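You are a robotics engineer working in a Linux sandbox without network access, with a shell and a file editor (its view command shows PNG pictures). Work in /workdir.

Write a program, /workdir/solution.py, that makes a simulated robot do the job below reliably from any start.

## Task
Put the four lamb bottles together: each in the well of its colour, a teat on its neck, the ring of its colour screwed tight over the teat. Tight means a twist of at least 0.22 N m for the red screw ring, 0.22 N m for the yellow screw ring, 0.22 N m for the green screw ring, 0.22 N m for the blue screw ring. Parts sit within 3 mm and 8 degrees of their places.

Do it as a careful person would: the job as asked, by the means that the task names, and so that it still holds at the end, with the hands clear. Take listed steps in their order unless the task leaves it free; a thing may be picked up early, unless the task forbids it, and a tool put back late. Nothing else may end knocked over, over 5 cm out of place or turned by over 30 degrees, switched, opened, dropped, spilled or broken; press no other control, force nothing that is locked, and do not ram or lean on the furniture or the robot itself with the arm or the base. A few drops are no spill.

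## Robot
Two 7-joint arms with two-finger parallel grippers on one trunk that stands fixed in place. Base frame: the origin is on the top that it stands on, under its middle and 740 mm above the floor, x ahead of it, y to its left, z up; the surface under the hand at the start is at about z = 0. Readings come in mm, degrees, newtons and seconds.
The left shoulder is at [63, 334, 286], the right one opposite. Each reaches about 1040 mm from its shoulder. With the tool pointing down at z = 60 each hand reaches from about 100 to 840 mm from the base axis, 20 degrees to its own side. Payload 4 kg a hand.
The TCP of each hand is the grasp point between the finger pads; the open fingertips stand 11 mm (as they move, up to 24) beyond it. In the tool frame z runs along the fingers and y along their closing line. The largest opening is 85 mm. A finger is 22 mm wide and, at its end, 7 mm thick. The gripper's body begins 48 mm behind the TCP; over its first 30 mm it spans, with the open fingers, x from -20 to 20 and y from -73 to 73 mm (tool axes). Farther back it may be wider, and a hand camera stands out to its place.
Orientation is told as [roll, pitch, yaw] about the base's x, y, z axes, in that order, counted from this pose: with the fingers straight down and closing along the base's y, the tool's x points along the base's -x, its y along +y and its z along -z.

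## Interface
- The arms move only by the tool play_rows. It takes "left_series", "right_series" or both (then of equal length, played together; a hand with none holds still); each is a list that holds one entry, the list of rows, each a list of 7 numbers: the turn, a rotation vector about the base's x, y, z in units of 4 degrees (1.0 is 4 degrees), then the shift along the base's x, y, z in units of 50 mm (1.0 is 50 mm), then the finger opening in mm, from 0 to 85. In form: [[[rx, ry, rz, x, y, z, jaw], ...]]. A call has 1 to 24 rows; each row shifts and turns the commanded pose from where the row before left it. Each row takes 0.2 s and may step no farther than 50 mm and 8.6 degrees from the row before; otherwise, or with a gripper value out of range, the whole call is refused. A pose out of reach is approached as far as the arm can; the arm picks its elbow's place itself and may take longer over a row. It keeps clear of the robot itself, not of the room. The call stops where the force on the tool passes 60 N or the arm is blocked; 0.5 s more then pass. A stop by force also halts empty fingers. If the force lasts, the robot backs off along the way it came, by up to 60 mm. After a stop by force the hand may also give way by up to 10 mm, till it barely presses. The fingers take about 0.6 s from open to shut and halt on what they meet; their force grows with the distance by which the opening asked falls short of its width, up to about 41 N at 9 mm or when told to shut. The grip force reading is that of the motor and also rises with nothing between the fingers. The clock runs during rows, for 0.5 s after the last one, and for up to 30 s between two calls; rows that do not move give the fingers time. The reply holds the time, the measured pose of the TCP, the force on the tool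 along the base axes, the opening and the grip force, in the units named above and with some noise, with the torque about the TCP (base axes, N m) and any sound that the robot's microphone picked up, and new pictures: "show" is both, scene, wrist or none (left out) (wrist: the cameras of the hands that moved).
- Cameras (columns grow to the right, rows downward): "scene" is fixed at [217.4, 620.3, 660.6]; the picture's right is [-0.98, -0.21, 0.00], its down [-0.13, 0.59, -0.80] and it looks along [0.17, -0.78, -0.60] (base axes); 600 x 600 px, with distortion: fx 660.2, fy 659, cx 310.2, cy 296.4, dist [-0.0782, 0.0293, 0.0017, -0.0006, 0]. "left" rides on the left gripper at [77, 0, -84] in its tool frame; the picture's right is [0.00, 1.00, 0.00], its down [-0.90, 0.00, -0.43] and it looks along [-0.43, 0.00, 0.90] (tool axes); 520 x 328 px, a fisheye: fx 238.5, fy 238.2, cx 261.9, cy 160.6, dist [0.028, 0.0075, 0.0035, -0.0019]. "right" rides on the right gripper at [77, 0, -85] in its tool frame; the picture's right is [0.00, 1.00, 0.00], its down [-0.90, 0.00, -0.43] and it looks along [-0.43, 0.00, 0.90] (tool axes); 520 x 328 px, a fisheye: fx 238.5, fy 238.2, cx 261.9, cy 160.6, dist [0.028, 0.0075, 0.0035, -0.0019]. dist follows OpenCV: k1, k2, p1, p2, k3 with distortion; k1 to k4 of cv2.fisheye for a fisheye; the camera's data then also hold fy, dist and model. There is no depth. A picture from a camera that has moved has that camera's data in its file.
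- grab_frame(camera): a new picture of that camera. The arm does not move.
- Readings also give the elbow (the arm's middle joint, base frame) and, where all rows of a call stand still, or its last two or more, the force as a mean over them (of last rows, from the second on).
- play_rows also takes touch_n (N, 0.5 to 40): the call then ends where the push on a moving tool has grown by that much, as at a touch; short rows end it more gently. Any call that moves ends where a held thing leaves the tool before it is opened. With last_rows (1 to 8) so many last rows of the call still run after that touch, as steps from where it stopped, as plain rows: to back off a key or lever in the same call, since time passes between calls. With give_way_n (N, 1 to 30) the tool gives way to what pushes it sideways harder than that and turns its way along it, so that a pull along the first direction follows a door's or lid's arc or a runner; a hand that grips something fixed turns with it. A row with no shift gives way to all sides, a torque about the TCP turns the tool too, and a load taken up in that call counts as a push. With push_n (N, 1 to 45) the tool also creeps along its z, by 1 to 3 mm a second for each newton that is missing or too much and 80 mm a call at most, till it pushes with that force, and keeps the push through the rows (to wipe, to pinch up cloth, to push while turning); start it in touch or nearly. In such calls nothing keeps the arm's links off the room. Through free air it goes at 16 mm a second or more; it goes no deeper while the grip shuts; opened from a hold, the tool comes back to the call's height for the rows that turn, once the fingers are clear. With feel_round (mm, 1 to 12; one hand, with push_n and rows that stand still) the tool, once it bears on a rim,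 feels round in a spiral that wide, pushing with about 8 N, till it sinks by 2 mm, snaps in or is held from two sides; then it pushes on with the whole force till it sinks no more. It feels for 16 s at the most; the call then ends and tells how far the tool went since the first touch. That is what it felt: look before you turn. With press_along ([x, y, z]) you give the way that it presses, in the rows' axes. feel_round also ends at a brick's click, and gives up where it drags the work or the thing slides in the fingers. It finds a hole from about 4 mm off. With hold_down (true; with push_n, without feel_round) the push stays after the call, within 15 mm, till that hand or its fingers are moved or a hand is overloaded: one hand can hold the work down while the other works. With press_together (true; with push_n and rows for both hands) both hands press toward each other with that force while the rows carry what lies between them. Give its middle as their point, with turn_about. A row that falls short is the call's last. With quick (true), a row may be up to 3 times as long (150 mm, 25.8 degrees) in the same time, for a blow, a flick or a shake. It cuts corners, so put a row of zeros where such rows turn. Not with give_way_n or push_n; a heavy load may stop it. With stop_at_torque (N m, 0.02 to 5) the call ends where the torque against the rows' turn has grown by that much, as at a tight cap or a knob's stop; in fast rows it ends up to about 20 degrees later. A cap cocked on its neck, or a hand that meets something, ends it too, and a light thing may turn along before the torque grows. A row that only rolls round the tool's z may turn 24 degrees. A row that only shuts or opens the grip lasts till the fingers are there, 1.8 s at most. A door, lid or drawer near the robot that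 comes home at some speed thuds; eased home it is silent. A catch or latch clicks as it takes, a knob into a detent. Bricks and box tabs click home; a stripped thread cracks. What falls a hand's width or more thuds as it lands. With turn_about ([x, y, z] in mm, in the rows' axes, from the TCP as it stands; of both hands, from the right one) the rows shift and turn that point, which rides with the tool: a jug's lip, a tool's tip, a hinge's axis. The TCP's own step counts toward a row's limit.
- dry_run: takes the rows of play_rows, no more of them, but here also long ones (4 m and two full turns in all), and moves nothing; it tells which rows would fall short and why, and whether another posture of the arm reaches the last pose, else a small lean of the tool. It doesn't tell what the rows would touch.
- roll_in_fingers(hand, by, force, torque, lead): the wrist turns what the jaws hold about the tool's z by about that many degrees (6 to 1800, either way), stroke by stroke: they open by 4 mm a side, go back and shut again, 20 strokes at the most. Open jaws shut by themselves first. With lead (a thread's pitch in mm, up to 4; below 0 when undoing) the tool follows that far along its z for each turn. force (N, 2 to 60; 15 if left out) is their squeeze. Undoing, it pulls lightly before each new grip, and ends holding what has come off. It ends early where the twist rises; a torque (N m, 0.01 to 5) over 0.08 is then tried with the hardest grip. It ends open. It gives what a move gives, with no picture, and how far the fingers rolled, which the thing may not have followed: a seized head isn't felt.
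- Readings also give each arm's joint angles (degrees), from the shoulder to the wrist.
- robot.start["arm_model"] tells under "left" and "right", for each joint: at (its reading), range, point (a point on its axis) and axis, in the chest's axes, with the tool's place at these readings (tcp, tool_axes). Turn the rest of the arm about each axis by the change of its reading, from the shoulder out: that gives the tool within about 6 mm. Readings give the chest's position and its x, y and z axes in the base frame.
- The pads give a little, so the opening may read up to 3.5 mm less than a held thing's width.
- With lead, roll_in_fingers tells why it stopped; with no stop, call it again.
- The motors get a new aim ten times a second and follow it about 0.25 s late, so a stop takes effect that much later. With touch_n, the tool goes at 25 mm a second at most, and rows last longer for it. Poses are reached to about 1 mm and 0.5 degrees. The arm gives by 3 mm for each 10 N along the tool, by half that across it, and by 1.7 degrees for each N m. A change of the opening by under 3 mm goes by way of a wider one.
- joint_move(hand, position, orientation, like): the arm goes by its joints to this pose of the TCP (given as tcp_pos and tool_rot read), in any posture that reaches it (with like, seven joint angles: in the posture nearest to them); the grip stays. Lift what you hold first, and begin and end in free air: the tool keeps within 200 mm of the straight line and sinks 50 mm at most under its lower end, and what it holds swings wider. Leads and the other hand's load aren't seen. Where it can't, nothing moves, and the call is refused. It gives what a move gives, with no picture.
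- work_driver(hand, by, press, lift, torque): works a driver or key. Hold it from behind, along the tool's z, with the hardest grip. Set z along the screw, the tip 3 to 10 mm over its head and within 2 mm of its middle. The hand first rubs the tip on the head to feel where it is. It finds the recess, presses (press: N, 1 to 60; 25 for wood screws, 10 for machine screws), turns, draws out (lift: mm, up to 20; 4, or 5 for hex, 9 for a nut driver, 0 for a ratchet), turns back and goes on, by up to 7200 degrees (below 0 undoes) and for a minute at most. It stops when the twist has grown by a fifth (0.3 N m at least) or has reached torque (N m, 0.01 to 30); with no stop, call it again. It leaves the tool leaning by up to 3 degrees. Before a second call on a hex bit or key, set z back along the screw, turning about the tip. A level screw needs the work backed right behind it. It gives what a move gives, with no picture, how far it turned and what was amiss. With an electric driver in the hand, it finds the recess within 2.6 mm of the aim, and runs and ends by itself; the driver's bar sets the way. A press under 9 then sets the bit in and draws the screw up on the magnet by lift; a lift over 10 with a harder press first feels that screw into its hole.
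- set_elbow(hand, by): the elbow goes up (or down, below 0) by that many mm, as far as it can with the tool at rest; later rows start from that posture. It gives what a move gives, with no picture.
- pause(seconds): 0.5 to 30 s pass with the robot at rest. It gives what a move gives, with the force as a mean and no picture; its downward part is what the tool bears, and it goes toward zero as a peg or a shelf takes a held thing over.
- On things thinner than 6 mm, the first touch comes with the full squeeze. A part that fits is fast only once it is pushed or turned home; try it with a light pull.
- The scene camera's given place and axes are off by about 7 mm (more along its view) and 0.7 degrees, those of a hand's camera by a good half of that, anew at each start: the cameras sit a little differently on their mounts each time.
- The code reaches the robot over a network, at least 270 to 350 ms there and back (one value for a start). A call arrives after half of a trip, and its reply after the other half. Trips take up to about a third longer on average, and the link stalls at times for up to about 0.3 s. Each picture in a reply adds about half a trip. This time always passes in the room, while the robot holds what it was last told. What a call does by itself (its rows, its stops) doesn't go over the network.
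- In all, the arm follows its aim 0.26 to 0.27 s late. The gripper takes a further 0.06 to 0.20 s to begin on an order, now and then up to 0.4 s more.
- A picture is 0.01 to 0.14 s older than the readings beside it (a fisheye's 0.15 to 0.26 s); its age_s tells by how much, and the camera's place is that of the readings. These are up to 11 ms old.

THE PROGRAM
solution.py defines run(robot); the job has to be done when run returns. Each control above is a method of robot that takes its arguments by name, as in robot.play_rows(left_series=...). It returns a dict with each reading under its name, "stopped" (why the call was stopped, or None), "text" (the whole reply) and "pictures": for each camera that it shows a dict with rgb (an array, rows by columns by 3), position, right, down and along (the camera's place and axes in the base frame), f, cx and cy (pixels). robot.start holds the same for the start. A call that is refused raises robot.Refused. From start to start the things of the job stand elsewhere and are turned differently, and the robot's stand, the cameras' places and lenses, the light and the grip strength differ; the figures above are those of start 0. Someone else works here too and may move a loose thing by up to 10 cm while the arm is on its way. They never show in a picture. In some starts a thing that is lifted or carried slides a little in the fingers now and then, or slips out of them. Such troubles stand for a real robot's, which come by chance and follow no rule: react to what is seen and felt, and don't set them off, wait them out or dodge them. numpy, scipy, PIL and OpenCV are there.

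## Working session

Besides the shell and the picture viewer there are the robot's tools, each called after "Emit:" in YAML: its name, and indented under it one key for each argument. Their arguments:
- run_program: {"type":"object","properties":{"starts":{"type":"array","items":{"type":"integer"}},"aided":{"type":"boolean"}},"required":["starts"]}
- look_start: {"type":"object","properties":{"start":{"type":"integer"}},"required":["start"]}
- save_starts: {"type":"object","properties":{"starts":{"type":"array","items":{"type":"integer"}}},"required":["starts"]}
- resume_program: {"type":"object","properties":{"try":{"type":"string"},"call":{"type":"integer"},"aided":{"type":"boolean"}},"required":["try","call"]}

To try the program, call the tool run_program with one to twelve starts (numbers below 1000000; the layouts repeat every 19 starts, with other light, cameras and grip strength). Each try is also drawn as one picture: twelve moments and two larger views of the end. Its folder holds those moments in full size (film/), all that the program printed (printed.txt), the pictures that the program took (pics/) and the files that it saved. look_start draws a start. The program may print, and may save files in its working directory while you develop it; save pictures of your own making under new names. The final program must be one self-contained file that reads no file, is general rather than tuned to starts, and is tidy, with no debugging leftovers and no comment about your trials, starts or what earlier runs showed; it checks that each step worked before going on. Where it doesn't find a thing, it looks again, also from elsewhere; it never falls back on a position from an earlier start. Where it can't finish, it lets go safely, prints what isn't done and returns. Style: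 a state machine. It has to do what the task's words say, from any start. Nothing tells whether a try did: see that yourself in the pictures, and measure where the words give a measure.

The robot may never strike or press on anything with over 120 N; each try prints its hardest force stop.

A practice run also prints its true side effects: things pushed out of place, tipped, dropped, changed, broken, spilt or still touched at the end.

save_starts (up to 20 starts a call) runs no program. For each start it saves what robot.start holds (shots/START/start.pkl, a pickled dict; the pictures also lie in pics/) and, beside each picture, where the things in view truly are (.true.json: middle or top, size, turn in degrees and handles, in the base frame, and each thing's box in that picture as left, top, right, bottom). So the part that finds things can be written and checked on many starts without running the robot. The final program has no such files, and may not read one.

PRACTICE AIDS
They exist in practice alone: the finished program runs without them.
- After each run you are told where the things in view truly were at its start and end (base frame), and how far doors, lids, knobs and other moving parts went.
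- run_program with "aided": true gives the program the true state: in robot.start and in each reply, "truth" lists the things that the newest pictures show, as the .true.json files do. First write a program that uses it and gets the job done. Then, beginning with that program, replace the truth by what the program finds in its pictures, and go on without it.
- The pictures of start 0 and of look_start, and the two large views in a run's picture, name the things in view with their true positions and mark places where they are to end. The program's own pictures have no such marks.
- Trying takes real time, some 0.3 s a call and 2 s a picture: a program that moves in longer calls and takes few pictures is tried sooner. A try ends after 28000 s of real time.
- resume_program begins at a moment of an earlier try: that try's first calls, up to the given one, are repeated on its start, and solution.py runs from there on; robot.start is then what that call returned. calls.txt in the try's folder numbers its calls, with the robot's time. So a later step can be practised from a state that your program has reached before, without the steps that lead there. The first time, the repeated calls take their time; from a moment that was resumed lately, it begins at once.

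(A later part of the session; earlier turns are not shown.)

```bash
cd /workdir && cat src/00_head.py src/10_view.py src/20_shape.py
```

```text
"""Puts four lamb bottles together: bottles into their wells, teats on, rings screwed tight.

Units are millimetres, degrees, newtons and newton metres. A pose is a 4x4 matrix, in the base
frame unless its name says otherwise. A part's own frame has its origin in the middle of its foot
and z up its axis. The file runs from the bottom layer to the top one: geometry, seeing,
the model of the workplace, planning, the arms, and last the state machine that does the job.
"""
import contextlib
import heapq
import itertools
from collections import Counter
from dataclasses import dataclass, replace
from functools import partial

import cv2
import numpy as np
from scipy.ndimage import map_coordinates
from scipy.spatial.transform import Rotation

HANDS = ("left", "right")
OTHER, RED, YELLOW, GREEN, BLUE, ORANGE, WOOD, PALE, DARK = range(9)
COLOUR_NAMES = {RED: "red", YELLOW: "yellow", GREEN: "green", BLUE: "blue"}
COLOURS = tuple(COLOUR_NAMES)

RACK_HALF = np.array([180.0, 49.0])
RACK_TOP = 50.2
WELL_PITCH = 88.0
WELL_FLOOR = 10.0
MARK_HALF = np.array([24.0, 7.0])
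MARK_OFFSET = 38.2

FIXED = STILL = np.zeros(6)


# ---------------------------------------------------------------------------------------------
# Geometry
# ---------------------------------------------------------------------------------------------

def shift(x=0.0, y=0.0, z=0.0):
    pose = np.eye(4)
    pose[:3, 3] = x, y, z
    return pose


def turn(x=0.0, y=0.0, z=0.0):
    """The turn by a rotation vector."""
    pose = np.eye(4)
    pose[:3, :3] = cv2.Rodrigues(np.radians([float(x), float(y), float(z)]))[0]
    return pose


def flat_pose(x, y, yaw, z=0.0):
    return shift(x, y, z) @ turn(z=yaw)


def nudge(step):
    """The pose made of a shift (three numbers) and a rotation vector (three more)."""
    return shift(*step[:3]) @ turn(*step[3:])


def raised(poses, by):
    poses = np.array(poses)
    poses[..., 2, 3] += by
    return poses


def inverse(pose):
    result = np.eye(4)
    result[:3, :3] = pose[:3, :3].T
    result[:3, 3] = -pose[:3, 3] @ pose[:3, :3]
    return result


def moved(pose, points):
    """Points moved by a pose; with a stack of poses, a stack of point sets."""
    origin = pose[:3, 3] if pose.ndim == 2 else pose[:, None, :3, 3]
    return np.asarray(points, float) @ pose[..., :3, :3].swapaxes(-1, -2) + origin


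def turn_between(first, second):
    """The rotation vector, in the base's axes, that takes the first pose's axes to the second's."""
    return Rotation.from_matrix(second[:3, :3] @ first[:3, :3].T).as_rotvec(degrees=True)


def grid(*ranges):
    return np.stack(np.meshgrid(*ranges, indexing="ij"), -1).reshape(-1, len(ranges)).astype(float)


def length(vectors):
    return np.linalg.norm(vectors, axis=-1)


def unit(vectors):
    return vectors / (length(vectors)[..., None] + 1e-12)


def apart(first, second):
    return float(length(first[:3, 3] - second[:3, 3]))


def heading(vector):
    return float(np.degrees(np.arctan2(vector[1], vector[0])))


def tilt_of(pose):
    return float(np.degrees(np.arccos(np.clip(pose[2, 2], -1, 1))))


def wrapped(angle):
    return (angle + 180.0) % 360.0 - 180.0
# ---------------------------------------------------------------------------------------------
# Pictures
# ---------------------------------------------------------------------------------------------

WOOD_RGB = np.array([120.0, 99.0, 65.0], np.float32)


def hue_saturation_value(rgb):
    hsv = cv2.cvtColor(rgb / np.float32(255), cv2.COLOR_RGB2HSV)
    return (hsv[..., 0] + 40) % 360 - 40, hsv[..., 1], hsv[..., 2]


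def balanced(rgb):
    """Takes out a camera's brightness and colour cast, going by the wood of the bench."""
    rgb = rgb.astype(np.float32)
    for low_hue, high_hue in ((28, 48), (33, 42)):
        sample = np.ascontiguousarray(rgb[::3, ::3])
        hue, saturation, value = hue_saturation_value(sample)
        wood = (hue > low_hue) & (hue < high_hue) & (abs(saturation - 0.47) < 0.12) & (value > 0.15)
        if wood.sum() > 200:
            rgb = rgb * (WOOD_RGB / np.median(sample[wood], axis=0))
    return rgb


def colour_classes(rgb):
    hue, saturation, value = hue_saturation_value(cv2.GaussianBlur(rgb, (0, 0), 0.6))
    classes = np.full(hue.shape, OTHER, np.uint8)
    classes[saturation < 0.28] = PALE
    classes[(saturation < 0.36) & (value < 0.24) | (value < 0.07)] = DARK
    for name, low_hue, high_hue, least_saturation, least_value in (
            (WOOD, 30, 44, 0.36, 0.1), (RED, -20, 15, 0.5, 0.1), (ORANGE, 15, 33, 0.59, 0.1),
            (YELLOW, 37.5, 58, 0.61, 0.15), (GREEN, 85, 170, 0.3, 0.1), (BLUE, 195, 250, 0.3, 0.12)):
        classes[(hue >= low_hue) & (hue < high_hue) & (saturation > least_saturation)
                & (value > least_value)] = name
    return classes


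class Camera:
    """What has been learnt about a camera: its true pose relative to the pose that it reports."""

    def __init__(self, name):
        self.name = name
        self.error = np.zeros(6)
        self.calibrated = False


class View:
    """One picture with its colour classes and the camera model that goes with it."""

    def __init__(self, picture, camera):
        self.camera = camera
        self.rgb = balanced(np.asarray(picture["rgb"]))
        self.classes = colour_classes(self.rgb)
        self.reported = shift(*picture["position"])
        axes = np.array([picture["right"], picture["down"], picture["along"]]).T
        self.reported[:3, :3] = Rotation.from_matrix(axes).as_matrix()
        self.focal = np.array([picture["f"], picture.get("fy", picture["f"])])
        self.centre = np.array([picture["cx"], picture["cy"]])
        self.fisheye = picture.get("model") == "fisheye"
        self.distortion = np.r_[picture.get("dist", []), np.zeros(5)][:5]

    @property
    def pose(self):
        return self.reported @ nudge(self.camera.error)

    @property
    def eye(self):
        return self.pose[:3, 3]

    def _bend(self, local):
        """Where directions in the camera's frame land, in units of the focal length."""
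        k = self.distortion
        if self.fisheye:
            radius = length(local[..., :2]) + 1e-9
            angle = np.minimum(np.arctan2(radius, local[..., 2]), 1.5)
            return local[..., :2] * (angle * np.polyval([*k[3::-1], 1], angle ** 2) / radius)[..., None]
        plane = np.clip(local[..., :2] / np.maximum(local[..., 2:], 1e-3), -1.5, 1.5)
        square = (plane ** 2).sum(-1, keepdims=True)
        skew = k[[3, 2]]
        return (plane * (np.polyval([k[4], k[1], k[0], 1], square) + 2 * (plane @ skew)[..., None])
                + square * skew)

    def project(self, points):
        return self._bend(moved(inverse(self.pose), points)) * self.focal + self.centre

    def rays(self, pixels):
        wanted = (np.asarray(pixels, float) - self.centre) / self.focal
        guess = wanted
        for _ in range(6):
            size = length(guess)[..., None] + 1e-9
            local = np.concatenate([guess, size / np.tan(size) if self.fisheye else size / size], -1)
            guess = guess + wanted - self._bend(local)
        return unit(local) @ self.pose[:3, :3].T

    def on_level(self, pixels, height):
        """The points at this height that the pixels show."""
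        eye, rays = self.eye, self.rays(pixels)
        return eye + rays * ((height - eye[2]) / np.minimum(rays[..., 2:], -0.02))

    def rgb_at(self, pixels):
        return np.stack([map_coordinates(self.rgb[..., channel], [pixels[..., 1], pixels[..., 0]],
                                         order=1, mode="nearest") for channel in range(3)], -1)

    def class_at(self, pixels):
        """Colour classes at pixels; beyond the picture's edge it is dark, like a finger."""
        column, row = np.rint(pixels[..., 0]).astype(int), np.rint(pixels[..., 1]).astype(int)
        rows, columns = self.classes.shape
        within = (column >= 0) & (column < columns) & (row >= 0) & (row < rows)
        return np.where(within, self.classes[row.clip(0, rows - 1), column.clip(0, columns - 1)], DARK)

    def blobs(self, colour, known=()):
        """The middle and the area of each patch of a colour, away from some sets of known pixels."""
        taken = np.zeros_like(self.classes)
        for pixels in known:
            column, row = np.rint(pixels).astype(int)[self.class_at(pixels) != DARK].T
            taken[row, column] = 1
        mask = (self.classes == colour) & ~cv2.dilate(taken, np.ones((7, 7), np.uint8))
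        mask = cv2.morphologyEx(mask, cv2.MORPH_OPEN, cv2.getStructuringElement(cv2.MORPH_CROSS, (3, 3)))
        _, _, stats, middles = cv2.connectedComponentsWithStats(mask, connectivity=4)
        return [(middle, area) for middle, area in zip(middles[1:], stats[1:, 4]) if area >= 14]

    def find_edges(self, colour, pixels, normals, reach):
        """Looks along each normal for where the colour ends: (found, offset in pixels)."""
        steps = np.arange(-reach - 1.5, reach + 1.6, 0.5)
        inside = self.class_at(pixels[:, None] + steps[:, None] * normals[:, None]) == colour
        ends = (inside[:, :-5] & inside[:, 1:-4] & inside[:, 2:-3]
                & ~inside[:, 3:-2] & ~inside[:, 4:-1] & ~inside[:, 5:])
        places = steps[2:-3] + 0.25
        rough = places[np.argmin(np.where(ends, abs(places), np.inf), axis=1)]
        fine = np.arange(-2.5, 2.6, 0.5)
        profile = self.rgb_at(pixels[:, None] + (rough[:, None] + fine)[..., None] * normals[:, None])
        change = unit(profile[:, -1] - profile[:, 0])
        slope = np.einsum("nsc,nc->ns", np.diff(profile, axis=1), change)
        weight = np.maximum(slope - 0.4 * slope.max(axis=1, keepdims=True), 1e-9)
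        return ends.any(axis=1), rough + weight @ (fine[:-1] + 0.25) / weight.sum(axis=1)


def meeting_point(views, pixels):
    """Where the rays through one pixel of each view come closest, and by how much they miss that point."""
    rays = [view.rays(pixel) for view, pixel in zip(views, pixels)]
    across = [np.eye(3) - np.outer(ray, ray) for ray in rays]
    point = np.linalg.pinv(sum(across)) @ sum(plane @ view.eye for plane, view in zip(across, views))
    return point, max(length(plane @ (point - view.eye)) for plane, view in zip(across, views))
# ---------------------------------------------------------------------------------------------
# The parts' shapes, and fitting them to pictures
# ---------------------------------------------------------------------------------------------

SECTORS = 40
WIDE_OPEN, JAW_GAP, NARROW_JAW_GAP = 85.0, 22.0, 9.0
ENDWISE = 90.0


def circle(radius, height):
    angles = np.arange(SECTORS) * 2 * np.pi / SECTORS
    return np.c_[radius * np.cos(angles), radius * np.sin(angles), np.full(SECTORS, height)]


def rounded_square(half, corner, height):
    flat = half - corner
    arc = np.radians([0.0, 22.5, 45.0, 67.5, 90.0])
    quarter = np.r_[half + 1j * flat * np.array([0, 1, 2]) / 3, flat * (1 + 1j) + corner * np.exp(1j * arc),
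                    flat * np.array([2, 1]) / 3 + 1j * half]
    points = np.concatenate([quarter * 1j ** side for side in range(4)])
    return np.c_[points.real, points.imag, np.full(SECTORS, height)]


class Mesh:
    """A surface spanned between cross-sections; it is white but for the painted bands."""

    def __init__(self, sections, painted_bands=None):
        self.points = np.concatenate(sections)
        index = np.arange(len(self.points)).reshape(-1, SECTORS)
        beside = np.roll(index, -1, axis=1)
        self.faces = np.stack([index[:-1], beside[:-1], beside[1:], index[1:]], -1).reshape(-1, 4)
        corners = self.points[self.faces]
        self.middles = corners.mean(axis=1)
        self.normals = np.cross(corners[:, 2] - corners[:, 0], corners[:, 3] - corners[:, 1])
        band = np.arange(len(self.faces)) // SECTORS
        self.painted = np.isin(band, band if painted_bands is None else painted_bands)
        upright = np.stack([index[:-1], index[1:], index[:-1], np.roll(index[:-1], 1, axis=1)], -1)
        level = np.stack([index[1:-1], beside[1:-1], index[:-2], index[1:-1]], -1)
        edges = np.concatenate([upright.reshape(-1, 4), level.reshape(-1, 4)])
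        self.edge_ends, self.edge_faces = edges[:, :2], edges[:, 2:]


def bottle_mesh():
    body = [rounded_square(25.8, 8.0, height) for height in (2.0, *np.linspace(14.2, 85.4, 8), 98.4)]
    neck = [circle(14.8, height) for height in (112.4, 120.0, 128.0)]
    return Mesh([circle(0.1, 0.0), rounded_square(24.0, 7.0, 0.0), *body, (body[-1] + neck[0]) / 2, *neck,
                 circle(0.1, 128.0)], painted_bands=list(range(3, 10)))


def turned_mesh(*profile):
    return Mesh([circle(radius, height) for radius, height in profile])


@dataclass(frozen=True)
class Hold:
    """Where the fingers take a part."""
    width: float
    height: float           # of the point on the part's axis that lies between the pads
    inset: float            # of that point from the fingertips
    lowest: float = -99.0   # height on the part that the fingertips stay above
    skew: float = 0.0       # of their closing line, from square across a lying part's axis
    spread: float = 0.0     # by which the part may be wider than that, as it lies
    gap: float = JAW_GAP    # by which they are wider still as they come

    @property
    def opening(self):
        return min(self.width + self.spread + self.gap, WIDE_OPEN)


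@dataclass(frozen=True, eq=False)
class Kind:
    name: str
    mesh: Mesh
    blocks: tuple           # (half width, corner radius, bottom, top) of boxes that enclose it
    resting_tilts: tuple    # of its axis, in the ways that it can rest on the bench
    upright_holds: tuple    # the best one first
    fallen_holds: tuple
    seat_height: float      # of its foot, once it is put in its place
    entry_height: float     # of its foot, just before the fit gets close
    seat_slack: float       # how much higher than the seat it may be let go
    seating_force: float
    seating_stride: float

    @property
    def height(self):
        return self.blocks[-1][3]


BOTTLE = Kind("bottle", bottle_mesh(), blocks=((26, 8, 0, 105), (15, 15, 105, 128)), resting_tilts=(0, 90),
              upright_holds=(Hold(52, 83, 15), Hold(30, 121, 7, 112)),
              fallen_holds=(Hold(52, 76, 15), Hold(52, 30, 15), Hold(30, 121, 7, 112)),
              seat_height=WELL_FLOOR, entry_height=RACK_TOP + 6, seat_slack=8.0, seating_force=8.0, seating_stride=3.5)
TEAT = Kind("teat", turned_mesh((0.1, 0), (10.5, 0), (10.5, 6), (15, 6), (15, 8.4), (10.3, 8.4), (10.3, 15), (10.3, 21),
                                (8.2, 27), (6, 32.5), (6, 39), (6, 46), (6, 52.4), (4, 54.4), (0.1, 54.4)),
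            blocks=((15, 15, 0, 24), (8, 8, 24, 54.4)), resting_tilts=(0, 102),
            upright_holds=(Hold(12, 43, 11, 32),),
            fallen_holds=(Hold(12, 43, 6, 32), Hold(20.6, 18, 6, 13), Hold(12, 45, 6, 33, 30.0, 12.0),
                          Hold(12, 45, 6, 33, -30.0, 12.0), Hold(54.4, 27, 8, skew=ENDWISE)),
            seat_height=132.0, entry_height=143.0, seat_slack=3.0, seating_force=4.0, seating_stride=1.5)
RING = Kind("ring", turned_mesh((12, 14.6), (15.6, 14.6), (15.6, 0), (20.4, 0), (20.4, 8), (20.4, 16.4), (19.4, 17.4),
                                (12, 17.4), (12, 14.6)),
            blocks=((20.4, 20.4, 0, 17.4),), resting_tilts=(0, 90, 180),
            upright_holds=(Hold(40.3, 9.5, 7.5, 2),),
            fallen_holds=(Hold(40.3, 8.7, 7.5), Hold(17.4, 8.7, 4, skew=ENDWISE)),
            seat_height=135.0, entry_height=148.0, seat_slack=7.5, seating_force=4.0, seating_stride=1.5)
KINDS = (BOTTLE, TEAT, RING)
STACK_TOP = TEAT.seat_height + TEAT.height
THREAD_PITCH, THREAD_LENGTH = 3.0, 9.0


class Drawing:
    """How a part in a given pose would look in a view, were nothing in front of it."""

    SCALE = 3

    def __init__(self, view, kind, colour, pose):
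        self.view, self.mesh, self.colour = view, kind.mesh, colour
        self.pixels = view.project(moved(pose, self.mesh.points)).clip(-100, 700)
        to_eye = moved(inverse(pose), view.eye) - self.mesh.middles
        facing = (to_eye * self.mesh.normals).sum(axis=1) > 0
        self.shown = np.where(facing, np.where(self.mesh.painted, colour, PALE), OTHER)
        self.corner = np.floor(self.pixels.min(axis=0)) - 3
        size = (np.ceil(self.pixels.max(axis=0)) + 4 - self.corner).astype(int) * self.SCALE
        self.image = np.zeros(size[::-1], np.uint8)
        polygons = np.rint((self.pixels - self.corner) * self.SCALE * 16).astype(np.int32)[self.mesh.faces]
        order = np.argsort(-length(to_eye))
        for face in order[facing[order]]:
            cv2.fillConvexPoly(self.image, polygons[face], int(self.shown[face]), shift=4)

    def _drawn_at(self, pixels):
        column, row = np.rint((pixels - self.corner) * self.SCALE).astype(int).T
        return self.image[row, column]

    def area(self, colour):
        """The pixels of the picture that would show this colour."""
        return np.argwhere(self.image[::self.SCALE, ::self.SCALE] == colour)[:, ::-1] + self.corner

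    def share(self, observed=()):
        """The share of the part that the picture shows in its proper colours, or else in any of the given ones."""
        hits = [np.isin(self.view.class_at(self.area(colour)), observed or colour) for colour in (self.colour, PALE)]
        return float(np.concatenate(hits + [[False]]).mean())

    def hidden_share(self):
        """The share of the part that may be behind a finger or another part, or out of the picture."""
        return self.share([colour for colour in (*COLOURS, ORANGE, DARK) if colour != self.colour])

    def outline(self):
        """Visible borders of the colours: points of the part, their pixels, outward normals, colours."""
        sides = self.shown[self.mesh.edge_faces]
        border = sides[:, 0] != sides[:, 1]
        ends = self.mesh.edge_ends[border]
        colours = np.where((sides[border] == self.colour).any(axis=1), self.colour, PALE)
        pixels = self.pixels[ends].mean(axis=1)
        normals = unit((self.pixels[ends[:, 1]] - self.pixels[ends[:, 0]])[:, ::-1] * [1, -1])
        ahead, behind = (self._drawn_at(pixels + side * normals) == colours for side in (0.7, -0.7))
        normals[ahead] *= -1
        visible = ahead != behind
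        return self.mesh.points[ends].mean(axis=1)[visible], pixels[visible], normals[visible], colours[visible]

    def matched_outline(self, reach):
        """The outline's points, whether the picture has an edge near each, its pixel, its normal, its offset."""
        points, pixels, normals, colours = self.outline()
        found, offsets = np.zeros(len(points), bool), np.zeros(len(points))
        for colour in np.unique(colours):
            chosen = colours == colour
            found[chosen], offsets[chosen] = self.view.find_edges(colour, pixels[chosen], normals[chosen], reach)
        return points, found, pixels + offsets[:, None] * normals, normals, offsets

    def contrast(self):
        """From 0 to 1: how much of the outline lies on edges of any sort. Unlike colours, that holds in deep shade."""
        _, pixels, normals, _ = self.outline()
        inside, outside = self.view.rgb_at(pixels - normals), self.view.rgb_at(pixels + normals)
        return float(np.append(8 * length(inside - outside) / (length(inside + outside) + 40), 0).clip(max=1).mean())

    def quality(self):
        """From 0 to 1: how well both the colours and the outline agree with the picture."""
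        _, found, _, _, offsets = self.matched_outline(2.0)
        return self.share() * float(np.append(found & (abs(offsets) < 1.3), False).mean())


def fit_edges(views, placed, matched, freedom, reaches):
    """Finds the values for which a shape's outline lies on the edges in the views; returns its pose.

    placed(values) gives the pose, and matched(values, reach) the points, edges and normals of each
    view. freedom says how far from zero each value may be expected (0: not at all).
    """
    basis = np.diag(np.asarray(freedom, float))[np.flatnonzero(freedom)]

    def misses(amounts):
        pose = placed(amounts @ basis)
        return np.concatenate([((view.project(moved(pose, points)) - edges) * normals).sum(axis=1)
                               for view, (points, edges, normals) in zip(views, matches)])

    amounts, identity = np.zeros(len(basis)), np.eye(len(basis))
    for reach in reaches:
        matches = matched(amounts @ basis, reach)
        for _ in range(3):
            miss = misses(amounts)
            slopes = np.stack([(misses(amounts + 0.01 * step) - miss) / 0.01 for step in identity], -1)
            weighted = slopes.T / (1 + (miss / (0.3 * reach)) ** 2)
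            amounts = amounts - np.linalg.solve(weighted @ slopes + identity, weighted @ miss + amounts)
    return placed(amounts @ basis)


def fit_pose(views, kind, colour, pose, freedom, reaches=(7.0, 4.0, 2.5, 2.0)):
    """Shifts a part along the base's axes, and turns it about its middle, till its outline lies on the edges."""
    middle = moved(pose, [0, 0, kind.height / 2])

    def placed(values):
        return shift(*middle) @ nudge(values) @ shift(*-middle) @ pose

    def matched(values, reach):
        outlines = [Drawing(view, kind, colour, placed(values)).matched_outline(reach) for view in views]
        return [(points[found], edges[found], normals[found]) for points, found, edges, normals, _ in outlines]

    return fit_edges(views, placed, matched, freedom, reaches)
```

```bash
cd /workdir && cat src/30_rack.py src/40_workplace.py
```

```text
# ---------------------------------------------------------------------------------------------
# The rack: found by the eight painted marks beside its wells, which also calibrate the cameras
# ---------------------------------------------------------------------------------------------

def well_x(colour):
    return (COLOURS.index(colour) - 1.5) * WELL_PITCH


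def mark_middles(colour):
    return np.array([[well_x(colour), side * MARK_OFFSET, RACK_TOP] for side in (-1, 1)])


def mark_outline(colour):
    """Points on the borders of a colour's two marks, with the ways along and out of the border."""
    border = [((along, side), (0, side)) for side in (-1, 1) for along in (-0.75, -0.25, 0.25, 0.75)]
    border += [((side, across), (side, 0)) for side in (-1, 1) for across in (-0.4, 0.0, 0.4)]
    places, outward = np.pad(np.array(border, float), ((0, 0), (0, 0), (0, 1))).transpose(1, 0, 2)
    points = np.concatenate([middle + places * [*MARK_HALF, 0] for middle in mark_middles(colour)])
    outward = np.tile(outward, (2, 1))
    return points, np.cross(outward, [0, 0, 1]), outward


def painted_points(colour, eye):
    """Points all over a colour's marks, and over its band on the side of the rack that faces the eye."""
    along, across = (np.linspace(-half, half, int(half)) for half in MARK_HALF)
    marks = [middle + grid(along, across, [0]) for middle in mark_middles(colour)]
    band = grid(well_x(colour) + along, [np.sign(eye[1]) * RACK_HALF[1]], np.arange(0, RACK_TOP, 2))
    return np.concatenate(marks + [band] if abs(eye[1]) > RACK_HALF[1] else marks)


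def match_marks(view, rack, reach):
    """The marks' border points that have an edge near them: points, edges, normals, offsets."""
    matches = []
    for colour in COLOURS:
        points, along, outward = mark_outline(colour)
        pixels, beside, outside = (view.project(moved(rack, points + step)) for step in (0, along, outward))
        normals = unit((beside - pixels)[:, ::-1] * [1, -1])
        normals *= np.sign(((outside - pixels) * normals).sum(axis=1, keepdims=True))
        found, offsets = view.find_edges(colour, pixels, normals, reach)
        matches.append([values[found] for values in (points, pixels + offsets[:, None] * normals, normals, offsets)])
    return [np.concatenate(values) for values in zip(*matches)]


def marks_seen(view, rack):
    """The share of all the marks' borders that the view shows just where they should be."""
    return float((abs(match_marks(view, rack, 2.0)[3]) < 1.0).sum() / (len(COLOURS) * len(mark_outline(RED)[0])))


def fit_marks(views, rack, rack_freedom, camera_freedom, reaches=(7.0, 5.0, 3.0, 2.0)):
    """Adjusts the rack's pose and the error of the views' one camera till the marks fit; returns the pose."""
    camera = views[0].camera
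    first_error = camera.error

    def placed(values):
        camera.error = first_error + values[6:]
        return rack @ nudge(values[:6])

    def matched(values, reach):
        return [match_marks(view, placed(values), reach)[:3] for view in views]

    return fit_edges(views, placed, matched, np.r_[rack_freedom, camera_freedom], reaches)


def rack_guesses(view):
    """Rack poses that would put two of its marks on two coloured patches of the view."""
    patches = [(colour, view.on_level(middle, RACK_TOP)) for colour in COLOURS
               for middle, _ in view.blobs(colour)]
    for (first_colour, first), (second_colour, second) in itertools.combinations(patches, 2):
        if second_colour - first_colour < 2:
            continue
        for first_mark, second_mark in itertools.product(mark_middles(first_colour), mark_middles(second_colour)):
            if abs(length(second - first) / length(second_mark - first_mark) - 1) < 0.08:
                yaw = heading(second - first) - heading(second_mark - first_mark)
                yield flat_pose(*(first + second)[:2] / 2, yaw) @ shift(*-(first_mark + second_mark)[:2] / 2)


def find_rack(view):
    """The rack's likeliest pose in one view and the share of its marks that bear it out."""
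    def likeness(rack):
        score = 0.0
        for colour in COLOURS:
            points, _, outward = mark_outline(colour)
            inside, outside = (view.class_at(view.project(moved(rack, points + step * outward))) for step in (-5, 6))
            score += np.mean((inside == colour) & (outside == WOOD))
        return score

    guesses = sorted(rack_guesses(view), key=likeness)[-3:]
    fits = [fit_marks([view], guess, [10, 10, 10, 0.5, 0.5, 5], FIXED) for guess in guesses]
    return max(((flat_pose(*rack[:2, 3], heading(rack[:, 0])), marks_seen(view, rack)) for rack in fits),
               key=lambda fit: fit[1], default=(None, 0.0))
# ---------------------------------------------------------------------------------------------
# The workplace: what stands where
# ---------------------------------------------------------------------------------------------

# In the rack's frame: the part of the bench that belongs to this job, and the room for the arms.
BENCH_LOW, BENCH_HIGH = np.array([-600.0, -340.0]), np.array([800.0, 480.0])
ROOM_HIGH = np.array([900.0, 480.0])
CLUTTER_TOP = 290.0
HOVER_GAP = 14.0

CLOSE_RANGE, SIGHT_RANGE = 300.0, 560.0
SMALLEST_PATCH = 120.0          # square millimetres
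POSSIBLE, LIKELY, SURE = 0.3, 0.42, 0.6     # qualities of a fit
FREE = (10, 10, 10, 20, 20, 20)

LEAFLET_HALF_WIDTH = 210.0
LEAFLET_LENGTH = 306.0
LEAFLET_LEAN = 30.0


@dataclass
class Solid:
    """A box with rounded upright edges, and the margin that the arms keep from it."""
    middle: np.ndarray
    half: tuple
    corner: float = 0.0
    margin: float = 0.0

    def distance(self, points):
        x, y, z = np.moveaxis(abs(moved(inverse(self.middle), points)) - self.half, -1, 0)
        side = np.hypot(np.maximum(x + self.corner, 0), np.maximum(y + self.corner, 0)) - self.corner
        side += np.minimum(np.maximum(x, y) + self.corner, 0)
        return np.hypot(np.maximum(side, 0), np.maximum(z, 0)) + np.minimum(np.maximum(side, z), 0)


def rod(start, end, radius, margin):
    way = np.subtract(end, start)
    slope = np.degrees(np.arccos(unit(way)[2]))
    middle = shift(*(start + way / 2)) @ turn(z=heading(way)) @ turn(y=slope)
    return Solid(middle, (radius, radius, length(way) / 2), radius, margin)


def in_sight(eyes, points, solids):
    """Whether the straight lines from the eyes to the points miss all the solids."""
    lines = np.linspace(*np.broadcast_arrays(points, eyes), 70)
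    return np.all([solid.distance(lines).min(axis=0) > 0 for solid in solids], axis=0)


def flat_poses(places):
    """The poses for rows of x, y and yaw."""
    poses = np.tile(np.eye(4), (len(places), 1, 1))
    poses[:, :3, :3] = Rotation.from_euler("z", places[:, 2], degrees=True).as_matrix()
    poses[:, :2, 3] = places[:, :2]
    return poses


def find_leaflets(views, rack):
    """The poses of the lower edges of the white panels that lean behind the rack."""
    bottom = [(x, 0, 0, 0, 0, -1) for x in np.linspace(-0.9, 0.9, 8) * LEAFLET_HALF_WIDTH]
    sides = [(side * LEAFLET_HALF_WIDTH, 0, z, side, 0, 0) for side in (-1, 1) for z in (30, 80, 140, 200)]
    border, outward = np.split(np.array(bottom + sides), 2, axis=1)

    def scores(places, gap):
        samples = moved(turn(x=-LEAFLET_LEAN), np.r_[border - gap * outward, border + gap * outward])
        points = moved(rack @ flat_poses(places), samples)
        total = 0
        for view in views:
            inside, outside = np.split(view.class_at(view.project(points)), 2, axis=1)
            total = total + ((inside == PALE) & (outside == WOOD)).sum(axis=1) - (inside == WOOD).sum(axis=1)
        return total

    places = grid(np.arange(-1100, 400, 25), np.arange(110, 400, 25), np.arange(-18, 19, 6))
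    rough, leaflets = scores(places, 22.0), []
    while len(leaflets) < 2 and rough.max() >= 6:
        best = places[rough.argmax()]
        for gap in (12.0, 6.0):
            nearby = best + grid(*[np.arange(-3, 4)] * 3) * [gap / 2, gap / 2, gap / 8]
            fine = scores(nearby, gap)
            best = nearby[fine == fine.max()].mean(axis=0)
        leaflets.append(rack @ flat_pose(*best))
        rough[abs(places[:, 0] - best[0]) < 2 * LEAFLET_HALF_WIDTH] = 0
    return leaflets


@dataclass(eq=False)
class Part:
    kind: Kind
    colour: int
    pose: np.ndarray
    quality: float = 0.0        # of the fit that the pose comes from,
    seen_from: float = np.inf   # and how far off the camera was
    hold: Hold = None           # by which it is held, if it is

    @property
    def name(self):
        return f"{COLOUR_NAMES.get(self.colour, 'rubber')} {self.kind.name}"

    @property
    def middle(self):
        return moved(self.pose, [0, 0, self.kind.height / 2])

    @property
    def points(self):
        return moved(self.pose, self.kind.mesh.points)

    @property
    def bottom(self):
        return self.points[:, 2].min()

    @property
    def top(self):
        return self.points[:, 2].max()

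    @property
    def standing(self):
        """Whether it stands upright on the bench."""
        return tilt_of(self.pose) < 0.1 and abs(self.bottom) < 0.1

    @property
    def tipped(self):
        """Whether its axis is far from the vertical."""
        return 20 < tilt_of(self.pose) < 160

    def holds(self):
        holds = self.kind.upright_holds if tilt_of(self.pose) <= 20 else self.kind.fallen_holds
        half, corner = self.kind.blocks[0][:2]
        cornerwise = 2 * (half - corner) * (abs(unit(self.pose[2, :2])).sum() - 1) if self.tipped else 0.0
        return [replace(hold, spread=hold.spread + cornerwise, gap=gap)
                for hold in holds for gap in (JAW_GAP, NARROW_JAW_GAP) if self.tipped or not hold.skew]

    def solids(self):
        return [Solid(self.pose @ shift(z=(low + high) / 2), (half, half, (high - low) / 2), corner, 3.0)
                for half, corner, low, high in self.kind.blocks]

    def at(self, pose):
        return Part(self.kind, self.colour, pose, hold=self.hold)

    def drawn(self, view):
        return Drawing(view, self.kind, self.colour, self.pose)

    def range_in(self, view):
        return float(length(view.eye - self.middle))

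    def judge_by(self, views):
        self.quality = float(np.mean([self.drawn(view).quality() for view in views]))
        self.seen_from = min(map(self.range_in, views))

    def fitted(self, views, freedom):
        """The same part, shifted and turned within some freedom till it fits the views."""
        part = self.at(fit_pose(views, self.kind, self.colour, self.pose, freedom))
        part.judge_by(views)
        return part

    def refitted(self, *views):
        """The same part, slid and turned on what it rests on till it fits the views; a ring may be either way up."""
        freedom = [10, 10, 0, 0, 0, 15 * (self.kind is BOTTLE or self.tipped)]
        part = self.fitted(views, freedom)
        if self.kind is not RING or self.tipped or part.seen_from > 1.3 * CLOSE_RANGE:
            return part
        both_ways = [part, self.at(self.pose @ shift(z=RING.height) @ turn(y=180)).fitted(views, freedom)]
        both_ways.sort(key=lambda ring: tilt_of(ring.pose))
        return both_ways[best_fit(both_ways, -1).gapes_in(min(views, key=self.range_in))]

    def gapes_in(self, view):
        """Whether a level ring shows a dark bore where its top face should be, and so is upside down."""
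        inner, outer = (view.rgb_at(view.project(self.middle + circle(radius, RING.height / 2)))
                        for radius in (13.9, 17.6))
        return bool(np.median(length(inner - outer) / (length(outer) + 1)) > 0.28)

    def settled(self):
        """The same part in the nearest of the ways in which it can rest on the bench."""
        tilt = min(self.kind.resting_tilts, key=lambda tilt: abs(tilt - tilt_of(self.pose)))
        axis = unit(np.cross([0, 0, 1], self.pose[:3, 2]))
        pose = shift(*self.middle) @ turn(*axis * (tilt - tilt_of(self.pose))) @ shift(*-self.middle) @ self.pose
        return self.at(raised(pose, -self.at(pose).bottom))

    def plainly_in(self, view, blinds):
        """Whether the view must show the part, if it is there."""
        return (self.range_in(view) < SIGHT_RANGE and self.drawn(view).hidden_share() < 0.3
                and in_sight(view.eye, self.points[self.points[:, 2] > 4][::37], blinds).mean() > 0.8)


def best_fit(parts, least_quality):
    return max((part for part in parts if part.quality > least_quality), key=lambda part: part.quality, default=None)


def kinds_of(colour):
    return (TEAT,) if colour == ORANGE else (BOTTLE, RING)


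def standing_part(view, colour, pixel, area):
    """The part that stands on the bench and makes this patch of colour, or None."""
    fits = []
    for kind in kinds_of(colour):
        anchor, guesses = view.on_level(pixel, kind.height / 2), []
        for yaw in (0, 22, 45, 67) if kind is BOTTLE else (0,):
            patch = Drawing(view, kind, colour, flat_pose(*anchor[:2], yaw)).area(colour)
            if 0.4 * len(patch) < area < 2.0 * len(patch):
                place = 2 * anchor - view.on_level(patch.mean(axis=0), anchor[2])
                guesses.append(Part(kind, colour, flat_pose(*place[:2], yaw)))
        guesses.sort(key=lambda guess: guess.drawn(view).share())
        fits += [guess.refitted(view) for guess in guesses[-2:]]
    return best_fit(fits, SURE if colour == ORANGE else LIKELY)


def fallen_part(views, colour, point):
    """The part that makes a patch of colour at this point in both views, however it lies; or None."""
    fits = []
    for kind in kinds_of(colour):
        guesses = []
        for tilt, yaw in grid(range(0, 181, 30), range(0, 360, 24)):
            guess = Part(kind, colour, shift(*point) @ turn(z=yaw) @ turn(y=tilt) @ shift(z=-kind.height / 2))
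            patches = [guess.drawn(view).area(colour) for view in views] if tilt % 180 or yaw < 90 else [()]
            if all(map(len, patches)):
                drawn_point = meeting_point(views, [patch.mean(axis=0) for patch in patches])[0]
                guesses.append(guess.at(shift(*point - drawn_point) @ guess.pose))
        guesses.sort(key=lambda guess: sum(guess.drawn(view).share() for view in views))
        fits += [guess.fitted(views, FREE) for guess in guesses[-10:]]
    fits.sort(key=lambda fit: fit.quality)
    part = best_fit([fit.fitted(views, FREE) for fit in fits[-3:]], LIKELY)
    return part and (best_fit([part.settled().refitted(*views)], 0.85 * part.quality) or part)


@dataclass
class Clue:
    """A place where there may be a part of this colour."""
    colour: int
    point: np.ndarray


class Workplace:
    """All that is known about the bench; every view brings it up to date."""

    def __init__(self):
        self.rack = None
        self.leaflets = []
        self.loose = []
        self.seated = {}        # by kind and the colour of the well
        self.tight = set()      # colours of the wells
        self.unsearched = np.zeros((0, 3))
        self.clues = []
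        self.examined = []      # points that have had a close look in this search

    def in_place(self, kind, well):
        """The part that belongs in a well's stack, as it sits when it has just been put there."""
        return Part(kind, ORANGE if kind is TEAT else well, self.rack @ shift(well_x(well), 0, kind.seat_height))

    def seat_in_view(self, kind, well, view):
        """The seat as a view from just above it shows it, by the rack's marks or by the part beneath; or None."""
        if kind is BOTTLE:
            rack = fit_marks([view], self.rack, [1, 1, 0, 0, 0, 0.3], FIXED, (3.0, 2.0))
            return rack @ shift(well_x(well), 0, kind.seat_height)
        beneath = self.stack(well)[-1]
        drawing = beneath.drawn(view)
        if drawing.share() < 0.25 * (1 - drawing.hidden_share()):
            return None
        pose = fit_pose([view], beneath.kind, beneath.colour, beneath.pose, [0.5, 0.5, 0, 0, 0, 0], (3.0, 2.0))
        return shift(*pose[:2, 3], kind.seat_height)

    def seated_in_views(self, kind, well, views):
        """The part that the views show sitting in this place, or None. It takes two views to tell a tilt."""
        def sits(part):
            off = (part.pose - proper.pose)[:3, 3]
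            return (length(off[:2]) < 4.0 and -6.0 - depths[-1] < off[2] < 3.5 and tilt_of(part.pose) < 8
                    and not (kind is RING and all(map(part.gapes_in, views))))

        proper, stereo = self.in_place(kind, well), len(views) > 1
        depths = (0.0, THREAD_LENGTH) if kind is RING else (0.0,)
        freedom = [1, 1, 4 * (stereo or kind is RING), 3 * stereo, 3 * stereo, 2 * (kind is BOTTLE)]
        fits = [proper.at(raised(proper.pose, -depth)).fitted(views, freedom) for depth in depths]
        return best_fit(filter(sits, fits), POSSIBLE)

    def note_seated(self, part, well):
        self.seated[part.kind, well] = part
        if part.kind is not TEAT or all((TEAT, well) in self.seated for well in COLOURS):
            self.loose = [other for other in self.loose if other.name != part.name]

    def stack(self, well):
        return [self.seated[kind, well] for kind in KINDS if (kind, well) in self.seated]

    def vacancies(self, kind):
        """The wells that are ready for a part of this kind."""
        return [well for well in COLOURS if len(self.stack(well)) == KINDS.index(kind)]

    def wells_for(self, part):
        return [well for well in self.vacancies(part.kind) if part.colour in (well, ORANGE)]

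    def lacking(self, kind):
        """The colours of the parts of a kind that are wanted and have not been found."""
        found = Counter(part.colour for part in self.loose if part.kind is kind)
        return set(Counter(self.in_place(kind, well).colour for well in self.vacancies(kind)) - found)

    def loose_top(self):
        """How high a part may stand that is still about, wherever it has been moved to."""
        about = [kind.height for kind in KINDS if any((kind, well) not in self.seated for well in COLOURS)]
        return max([RACK_TOP, *about])

    def top_near(self, point):
        """The height of the tallest thing that a hand must clear as it leaves a point."""
        near = [part.top for part in self.seated.values() if length((part.middle - point)[:2]) < 120]
        return max([self.loose_top(), *near])

    def level_over(self, part):
        """The height from which a hand comes down to a loose part, and to which it lifts it."""
        return max(self.loose_top(), part.top, STACK_TOP * (part.bottom > RACK_TOP / 2)) + HOVER_GAP

    def on_bench(self, point):
        place = moved(inverse(self.rack), point)[:2]
        return bool(np.all((place > BENCH_LOW) & (place < BENCH_HIGH)))

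    def surroundings(self):
        """The solids that bound the room for this job."""
        far = 2000.0
        solids = [Solid(self.rack @ shift(x=BENCH_LOW[0] - far), (far, far, CLUTTER_TOP)),
                  Solid(self.rack @ shift(x=ROOM_HIGH[0] + far), (far, far, far)),
                  Solid(self.rack @ shift(y=ROOM_HIGH[1] + far), (far, far, far))]
        for leaflet in self.leaflets:
            solids.append(Solid(leaflet @ turn(x=-LEAFLET_LEAN) @ shift(0, 80, LEAFLET_LENGTH / 2),
                                (LEAFLET_HALF_WIDTH, 80, LEAFLET_LENGTH / 2), margin=10.0))
        return solids

    def fixtures(self):
        """The solids of all but the parts."""
        return [] if self.rack is None else [Solid(self.rack, (*RACK_HALF, RACK_TOP), margin=2.0), *self.surroundings()]

    def part_solids(self, ignored=()):
        return [solid for part in (*self.loose, *self.seated.values()) if part not in ignored
                for solid in part.solids()]

    def bench_spots(self, spacing, border):
        """A grid of points just above the bench."""
        return moved(self.rack, grid(*map(np.arange, BENCH_LOW + border, BENCH_HIGH - border, [spacing] * 2), [15]))

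    def start_search(self, near):
        """Has the whole bench looked over anew, beginning at a point."""
        spots = self.bench_spots(60.0, 30.0)
        spots = spots[np.min([solid.distance(spots) for solid in self.fixtures()], axis=0) > 5]
        self.unsearched, self.examined = spots[np.argsort(length(spots - near))], []

    def note_lost(self, part):
        """Forgets a part, and starts a search with a close look at where it was last."""
        self.loose = [other for other in self.loose if other is not part]
        self.seated = {place: other for place, other in self.seated.items() if other is not part}
        plumb_line = grid(part.middle[:1], part.middle[1:2], np.arange(20.0, STACK_TOP + 20, 5.0))
        free = np.min([solid.distance(plumb_line) for solid in self.fixtures() + self.part_solids()], axis=0) > 8
        self.start_search(plumb_line[0])
        self.clues.insert(0, Clue(part.colour, plumb_line[free.argmax()]))

    def take_in(self, view, robot_solids):
        """Checks the known parts against a view, and adds those that it shows anew."""
        for part in list(self.loose):
            shown = part.drawn(view).share() > 0.2
            if shown and part.range_in(view) > max(CLOSE_RANGE, part.seen_from):
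                continue
            refitted = best_fit([part.refitted(view)], POSSIBLE) if shown else None
            if refitted or part.plainly_in(view, self.fixtures() + robot_solids + self.part_solids([part])):
                self.loose = [other for other in self.loose if other is not part]
                self._add(refitted)
        for patch in self._strange_patches(view):
            self._add(standing_part(view, *patch))
        clues = [Clue(colour, view.on_level(pixel, 20.0)) for colour, pixel, _ in self._strange_patches(view)]
        spots, blinds = self.unsearched, self.fixtures() + robot_solids + self.part_solids()
        around = spots[:, None] + grid((-35, 35), (-35, 35), [0])
        covered = np.all([(view.class_at(view.project(around)) != DARK).all(axis=1),
                          length(spots - view.eye) < SIGHT_RANGE, in_sight(view.eye, spots, blinds),
                          *(length(spots - clue.point) > 50 for clue in clues)], axis=0)
        self.unsearched = spots[~covered]
        self.clues = [clue for clue in clues if all(length((clue.point - point)[:2]) > 40 for point in self.examined)]

    def take_in_pair(self, views, clue):
        """Adds what only two views of a clue make sure of: parts that have dropped into place, and fallen ones."""
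        for kind in KINDS:
            for well in self.vacancies(kind):
                near = all(self.in_place(kind, well).range_in(view) < 1.4 * CLOSE_RANGE for view in views)
                part = self.seated_in_views(kind, well, views) if near else None
                if part is not None:
                    self.note_seated(part, well)
        doubted = [part for part in self.loose if part.colour == clue.colour and length(part.middle - clue.point) < 250]
        for part in doubted:
            part.judge_by(views)
        patches = [self._strange_patches(view, doubted) for view in views]
        for (colour, first, _), (other_colour, second, _) in itertools.product(*patches):
            point, miss = meeting_point(views, [first, second])
            if colour == other_colour and miss < 20 and -30 < point[2] < STACK_TOP:
                self._add(fallen_part(views, colour, point))

    def _strange_patches(self, view, doubted=()):
        """The colour, the middle and the area of each patch on the bench that nothing known accounts for."""
        patches, parts = [], [part for part in (*self.loose, *self.seated.values()) if part not in doubted]
        for colour in (*COLOURS, ORANGE):
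            known = [part.drawn(view).area(colour) for part in parts if part.colour == colour]
            if colour != ORANGE:
                paint = painted_points(colour, moved(inverse(self.rack), view.eye))
                known.append(view.project(moved(self.rack, paint)))
            for pixel, area in view.blobs(colour, known):
                anchor = view.on_level(pixel, 20.0)
                big = area * (length(anchor - view.eye) / view.focal[0]) ** 2 > SMALLEST_PATCH
                if big and self.on_bench(anchor) and in_sight(view.eye, anchor, self.surroundings()):
                    patches.append((colour, pixel, area))
        return sorted(patches, key=lambda patch: -patch[2])

    def _add(self, part):
        """Of two sightings in one place, the one that fits better from nearer by is kept."""
        if (part is None or (part.kind, part.colour) in self.seated or part.bottom < -8
                or min(solid.distance(part.middle) for solid in self.fixtures()) < -5):
            return
        rivals = [other for other in self.loose if other.colour == part.colour
                  and min(solid.distance(part.points).min() for solid in other.solids()) < -5]
        if all(part.quality / part.seen_from > other.quality / other.seen_from for other in rivals):
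            self.loose = [other for other in self.loose if other not in rivals] + [part]
```

```bash
cd /workdir && cat src/50_arm.py
```

```text
# ---------------------------------------------------------------------------------------------
# The arms: their build, and how they are driven
# ---------------------------------------------------------------------------------------------

UPPER_ARM, FOREARM, WRIST_TO_TCP, ELBOW_OFFSET = 420.8, 314.4, 309.5, 12.4
LINK_RADIUS = 47.0
PAD_HALF_WIDTH = 11.0
JOINT_LOW = np.array([-170.0, -120.0, -170.0, 10.0, -160.0, 3.0, -160.0])
JOINT_HIGH = np.array([170.0, 120.0, 170.0, 143.5, 160.0, 112.0, 160.0])
CAMERA_IN_TOOL = np.array([77.0, 0.0, -84.0])
ROW_TURN, ROW_SHIFT, ROWS_A_CALL = 4.0, 50.0, 24


class Setback(Exception):
    """A step did not go as planned."""


def fingertip_reach(opening):
    """How far the fingertips stand beyond the TCP."""
    return float(np.sqrt(57.15 ** 2 - (opening / 2 - 5.3) ** 2) - 32.7)


def hand_spheres(opening):
    """Spheres (x, y, z and radius, in the tool's frame) that stand for the hand and its camera."""
    tip, half = fingertip_reach(opening), opening / 2
    finger = np.array([(x, half + 3.5, tip - 4.5, 4.5) for x in (-7, 0, 7)]
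                      + [(x, half + 6.5, tip - back, 7.5) for x in (-5, 5) for back in (14, 28)]
                      + [(0, half + 12, tip - 52, 20), (0, 36 + half / 3, -70, 24), (48, 24, -163, 26)])
    body = [(0, 0, -85, 37), (0, 0, -120, 44), (0, 0, -170, 46), (0, 0, -220, 46), (0, 0, -270, 48),
            (88, 0, -105, 29), (55, 0, -135, 22)]
    return np.r_[finger, finger * [1, -1, 1, 1], body]


def tool_pose(yaw, lean):
    """The tool at the origin: pointing down, leant about its closing line, and turned about the vertical."""
    return turn(z=yaw) @ turn(y=180 + lean)


def yaw_of(pose):
    return heading(pose[:, 1]) - 90


def lean_of(pose):
    return float(np.degrees(np.arctan2(pose[2, 0], -pose[2, 2])))


def straight_steps(start, end, stride):
    way = np.r_[end[:3, 3] - start[:3, 3], turn_between(start, end)]
    count = int(max(length(way[:3]) / stride, length(way[3:]) / 6.0)) + 1
    return [way / count] * count


def screwed(pose, centre, angle):
    """The pose turned clockwise round a vertical axis, and sunk with the thread."""
    return shift(*centre) @ shift(z=-THREAD_PITCH * angle / 360) @ turn(z=-angle) @ shift(*-centre) @ pose


def screwing_steps(start, centre, angle):
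    """A tool that only rolls about its own axis may take longer steps than one that leans."""
    count = int(abs(angle) / (22.0 if abs(lean_of(start)) < 3 else 8.0)) + 1
    path = [screwed(start, centre, turned)[:3, 3] for turned in np.linspace(0, angle, count + 1)]
    return [np.r_[step, 0, 0, -angle / count] for step in np.diff(path, axis=0)]


class Link:
    """The connection to the robot, with its latest readings."""

    def __init__(self, robot):
        self.robot = robot
        self.readings = dict(robot.start)

    def call(self, control, **arguments):
        try:
            reply = getattr(self.robot, control)(**arguments)
        except self.robot.Refused as refusal:
            raise Setback(f"{control} was refused: {refusal}") from refusal
        self.readings.update(reply)
        return reply

    def view(self, camera):
        return View(self.call("grab_frame", camera=camera.name)["pictures"][camera.name], camera)


class Arm:
    def __init__(self, link, hand):
        self.link, self.hand, self.camera = link, hand, Camera(hand)
        self.side = side = 1.0 if hand == "left" else -1.0
        self.joint_signs = np.array([-side, 1, side, 1, side, 1, side])
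        column, shoulder = link.readings["arm_model"][hand]["point"][:2]
        self.shoulder = np.add(link.readings["chest position"], [*column[:2], shoulder[2]])
        self.jaw = min(self.opening, WIDE_OPEN)
        self.load = None        # the part in the hand, with its pose in the tool's frame

    def _reading(self, name):
        return np.array(self.link.readings[f"{self.hand}_{name}"], float)

    @property
    def pose(self):
        pose = shift(*self._reading("tcp_pos"))
        pose[:3, :3] = Rotation.from_euler("xyz", self._reading("tool_rot"), degrees=True).as_matrix()
        return pose @ turn(y=180)

    @property
    def joints(self):
        return self._reading("joint angles")

    @property
    def opening(self):
        return float(self._reading("opening"))

    @property
    def holds_load(self):
        return self.opening > 5.0

    @property
    def carried(self):
        """The load, with its pose in the base frame."""
        return self.load.at(self.pose @ self.load.pose)

    def twist_about(self, centre):
        """The torque about a vertical axis with which the work resists being screwed down."""
        lever = (self.pose[:3, 3] - centre) / 1000
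        return float((self._reading("moment") + np.cross(lever, self._reading("force")))[2])

    def forward(self, joints):
        """The elbows, the wrists and the tool's poses for rows of joint angles."""
        angles = np.atleast_2d(joints) * self.joint_signs
        upper = Rotation.from_euler("ZY", angles[:, :2], degrees=True)
        fore = upper * Rotation.from_euler("ZY", angles[:, 2:4], degrees=True)
        tool = fore * Rotation.from_euler("ZYZ", angles[:, 4:] + [0, 0, 180], degrees=True)
        elbows = self.shoulder + upper.apply([0, self.side * ELBOW_OFFSET, UPPER_ARM])
        wrists = elbows + fore.apply([0, -self.side * ELBOW_OFFSET, FOREARM])
        poses = np.tile(np.eye(4), (len(angles), 1, 1))
        poses[:, :3, :3], poses[:, :3, 3] = tool.as_matrix(), wrists + tool.apply([0, 0, WRIST_TO_TCP])
        return elbows, wrists, poses

    def postures(self, poses):
        """The joint angles for a stack of tool poses, with the elbow up, and which of them are in range."""
        x, y, z = (poses[:, :3, 3] - WRIST_TO_TCP * poses[:, :3, 2] - self.shoulder).T
        cosine = (x ** 2 + y ** 2 + z ** 2 - UPPER_ARM ** 2 - FOREARM ** 2) / (2 * UPPER_ARM * FOREARM)
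        bend, swing = np.arccos(cosine.clip(-1, 1)), np.arctan2(y, x)
        lift = np.arctan2(np.hypot(x, y), z) - np.arctan2(FOREARM * np.sin(bend), UPPER_ARM + FOREARM * np.cos(bend))
        fore = Rotation.from_euler("ZY", np.c_[swing, lift + bend]).as_matrix()
        wrist = fore.swapaxes(1, 2) @ poses[:, :3, :3]
        joints = np.degrees(np.c_[swing, lift, 0 * swing, bend, np.arctan2(wrist[:, 1, 2], wrist[:, 0, 2]),
                                  np.arccos(wrist[:, 2, 2].clip(-1, 1)), np.arctan2(-wrist[:, 2, 1], wrist[:, 2, 0])])
        joints *= self.joint_signs
        return joints, np.all((joints > JOINT_LOW) & (joints < JOINT_HIGH), axis=1)

    def move_joints(self, joints):
        pose = self.forward(joints)[2][0]
        orientation = Rotation.from_matrix((pose @ turn(y=180))[:3, :3]).as_euler("xyz", degrees=True)
        reply = self.link.call("joint_move", hand=self.hand, position=pose[:3, 3].tolist(),
                               orientation=orientation.tolist(), like=joints.tolist())
        self._check_arrival(pose, reply["stopped"])

    def play(self, steps, jaw=None, **options):
        """Plays steps (a shift and a rotation vector each); returns why they were stopped, or None."""
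        self.jaw = self.jaw if jaw is None else float(jaw)
        rows = [[*(step[3:] / ROW_TURN).tolist(), *(step[:3] / ROW_SHIFT).tolist(), self.jaw]
                for step in np.array(steps, float)]
        for first in range(0, len(rows), ROWS_A_CALL):
            series = {f"{self.hand}_series": [rows[first:first + ROWS_A_CALL]]}
            stopped = self.link.call("play_rows", **series, **options)["stopped"]
            if stopped:
                return stopped
        return None

    def move_straight(self, pose):
        self._check_arrival(pose, self.play(straight_steps(self.pose, pose, 22.0)))

    def lower_to(self, pose, force, stride):
        """Moves over a pose and then down to it, or till something is touched; returns whether it was."""
        over = raised(pose, self.pose[2, 3] - pose[2, 3])
        steps = straight_steps(self.pose, over, 5.0) + straight_steps(over, pose, stride)
        return self.play(steps, touch_n=force) is not None

    def set_jaw(self, opening):
        self.play([STILL] * 2, jaw=opening)

    def _check_arrival(self, pose, stopped):
        if stopped or apart(self.pose, pose) > 9 or length(turn_between(self.pose, pose)) > 3:
            raise Setback(f"the {self.hand} hand fell short: {stopped or 'out of reach'}")
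```

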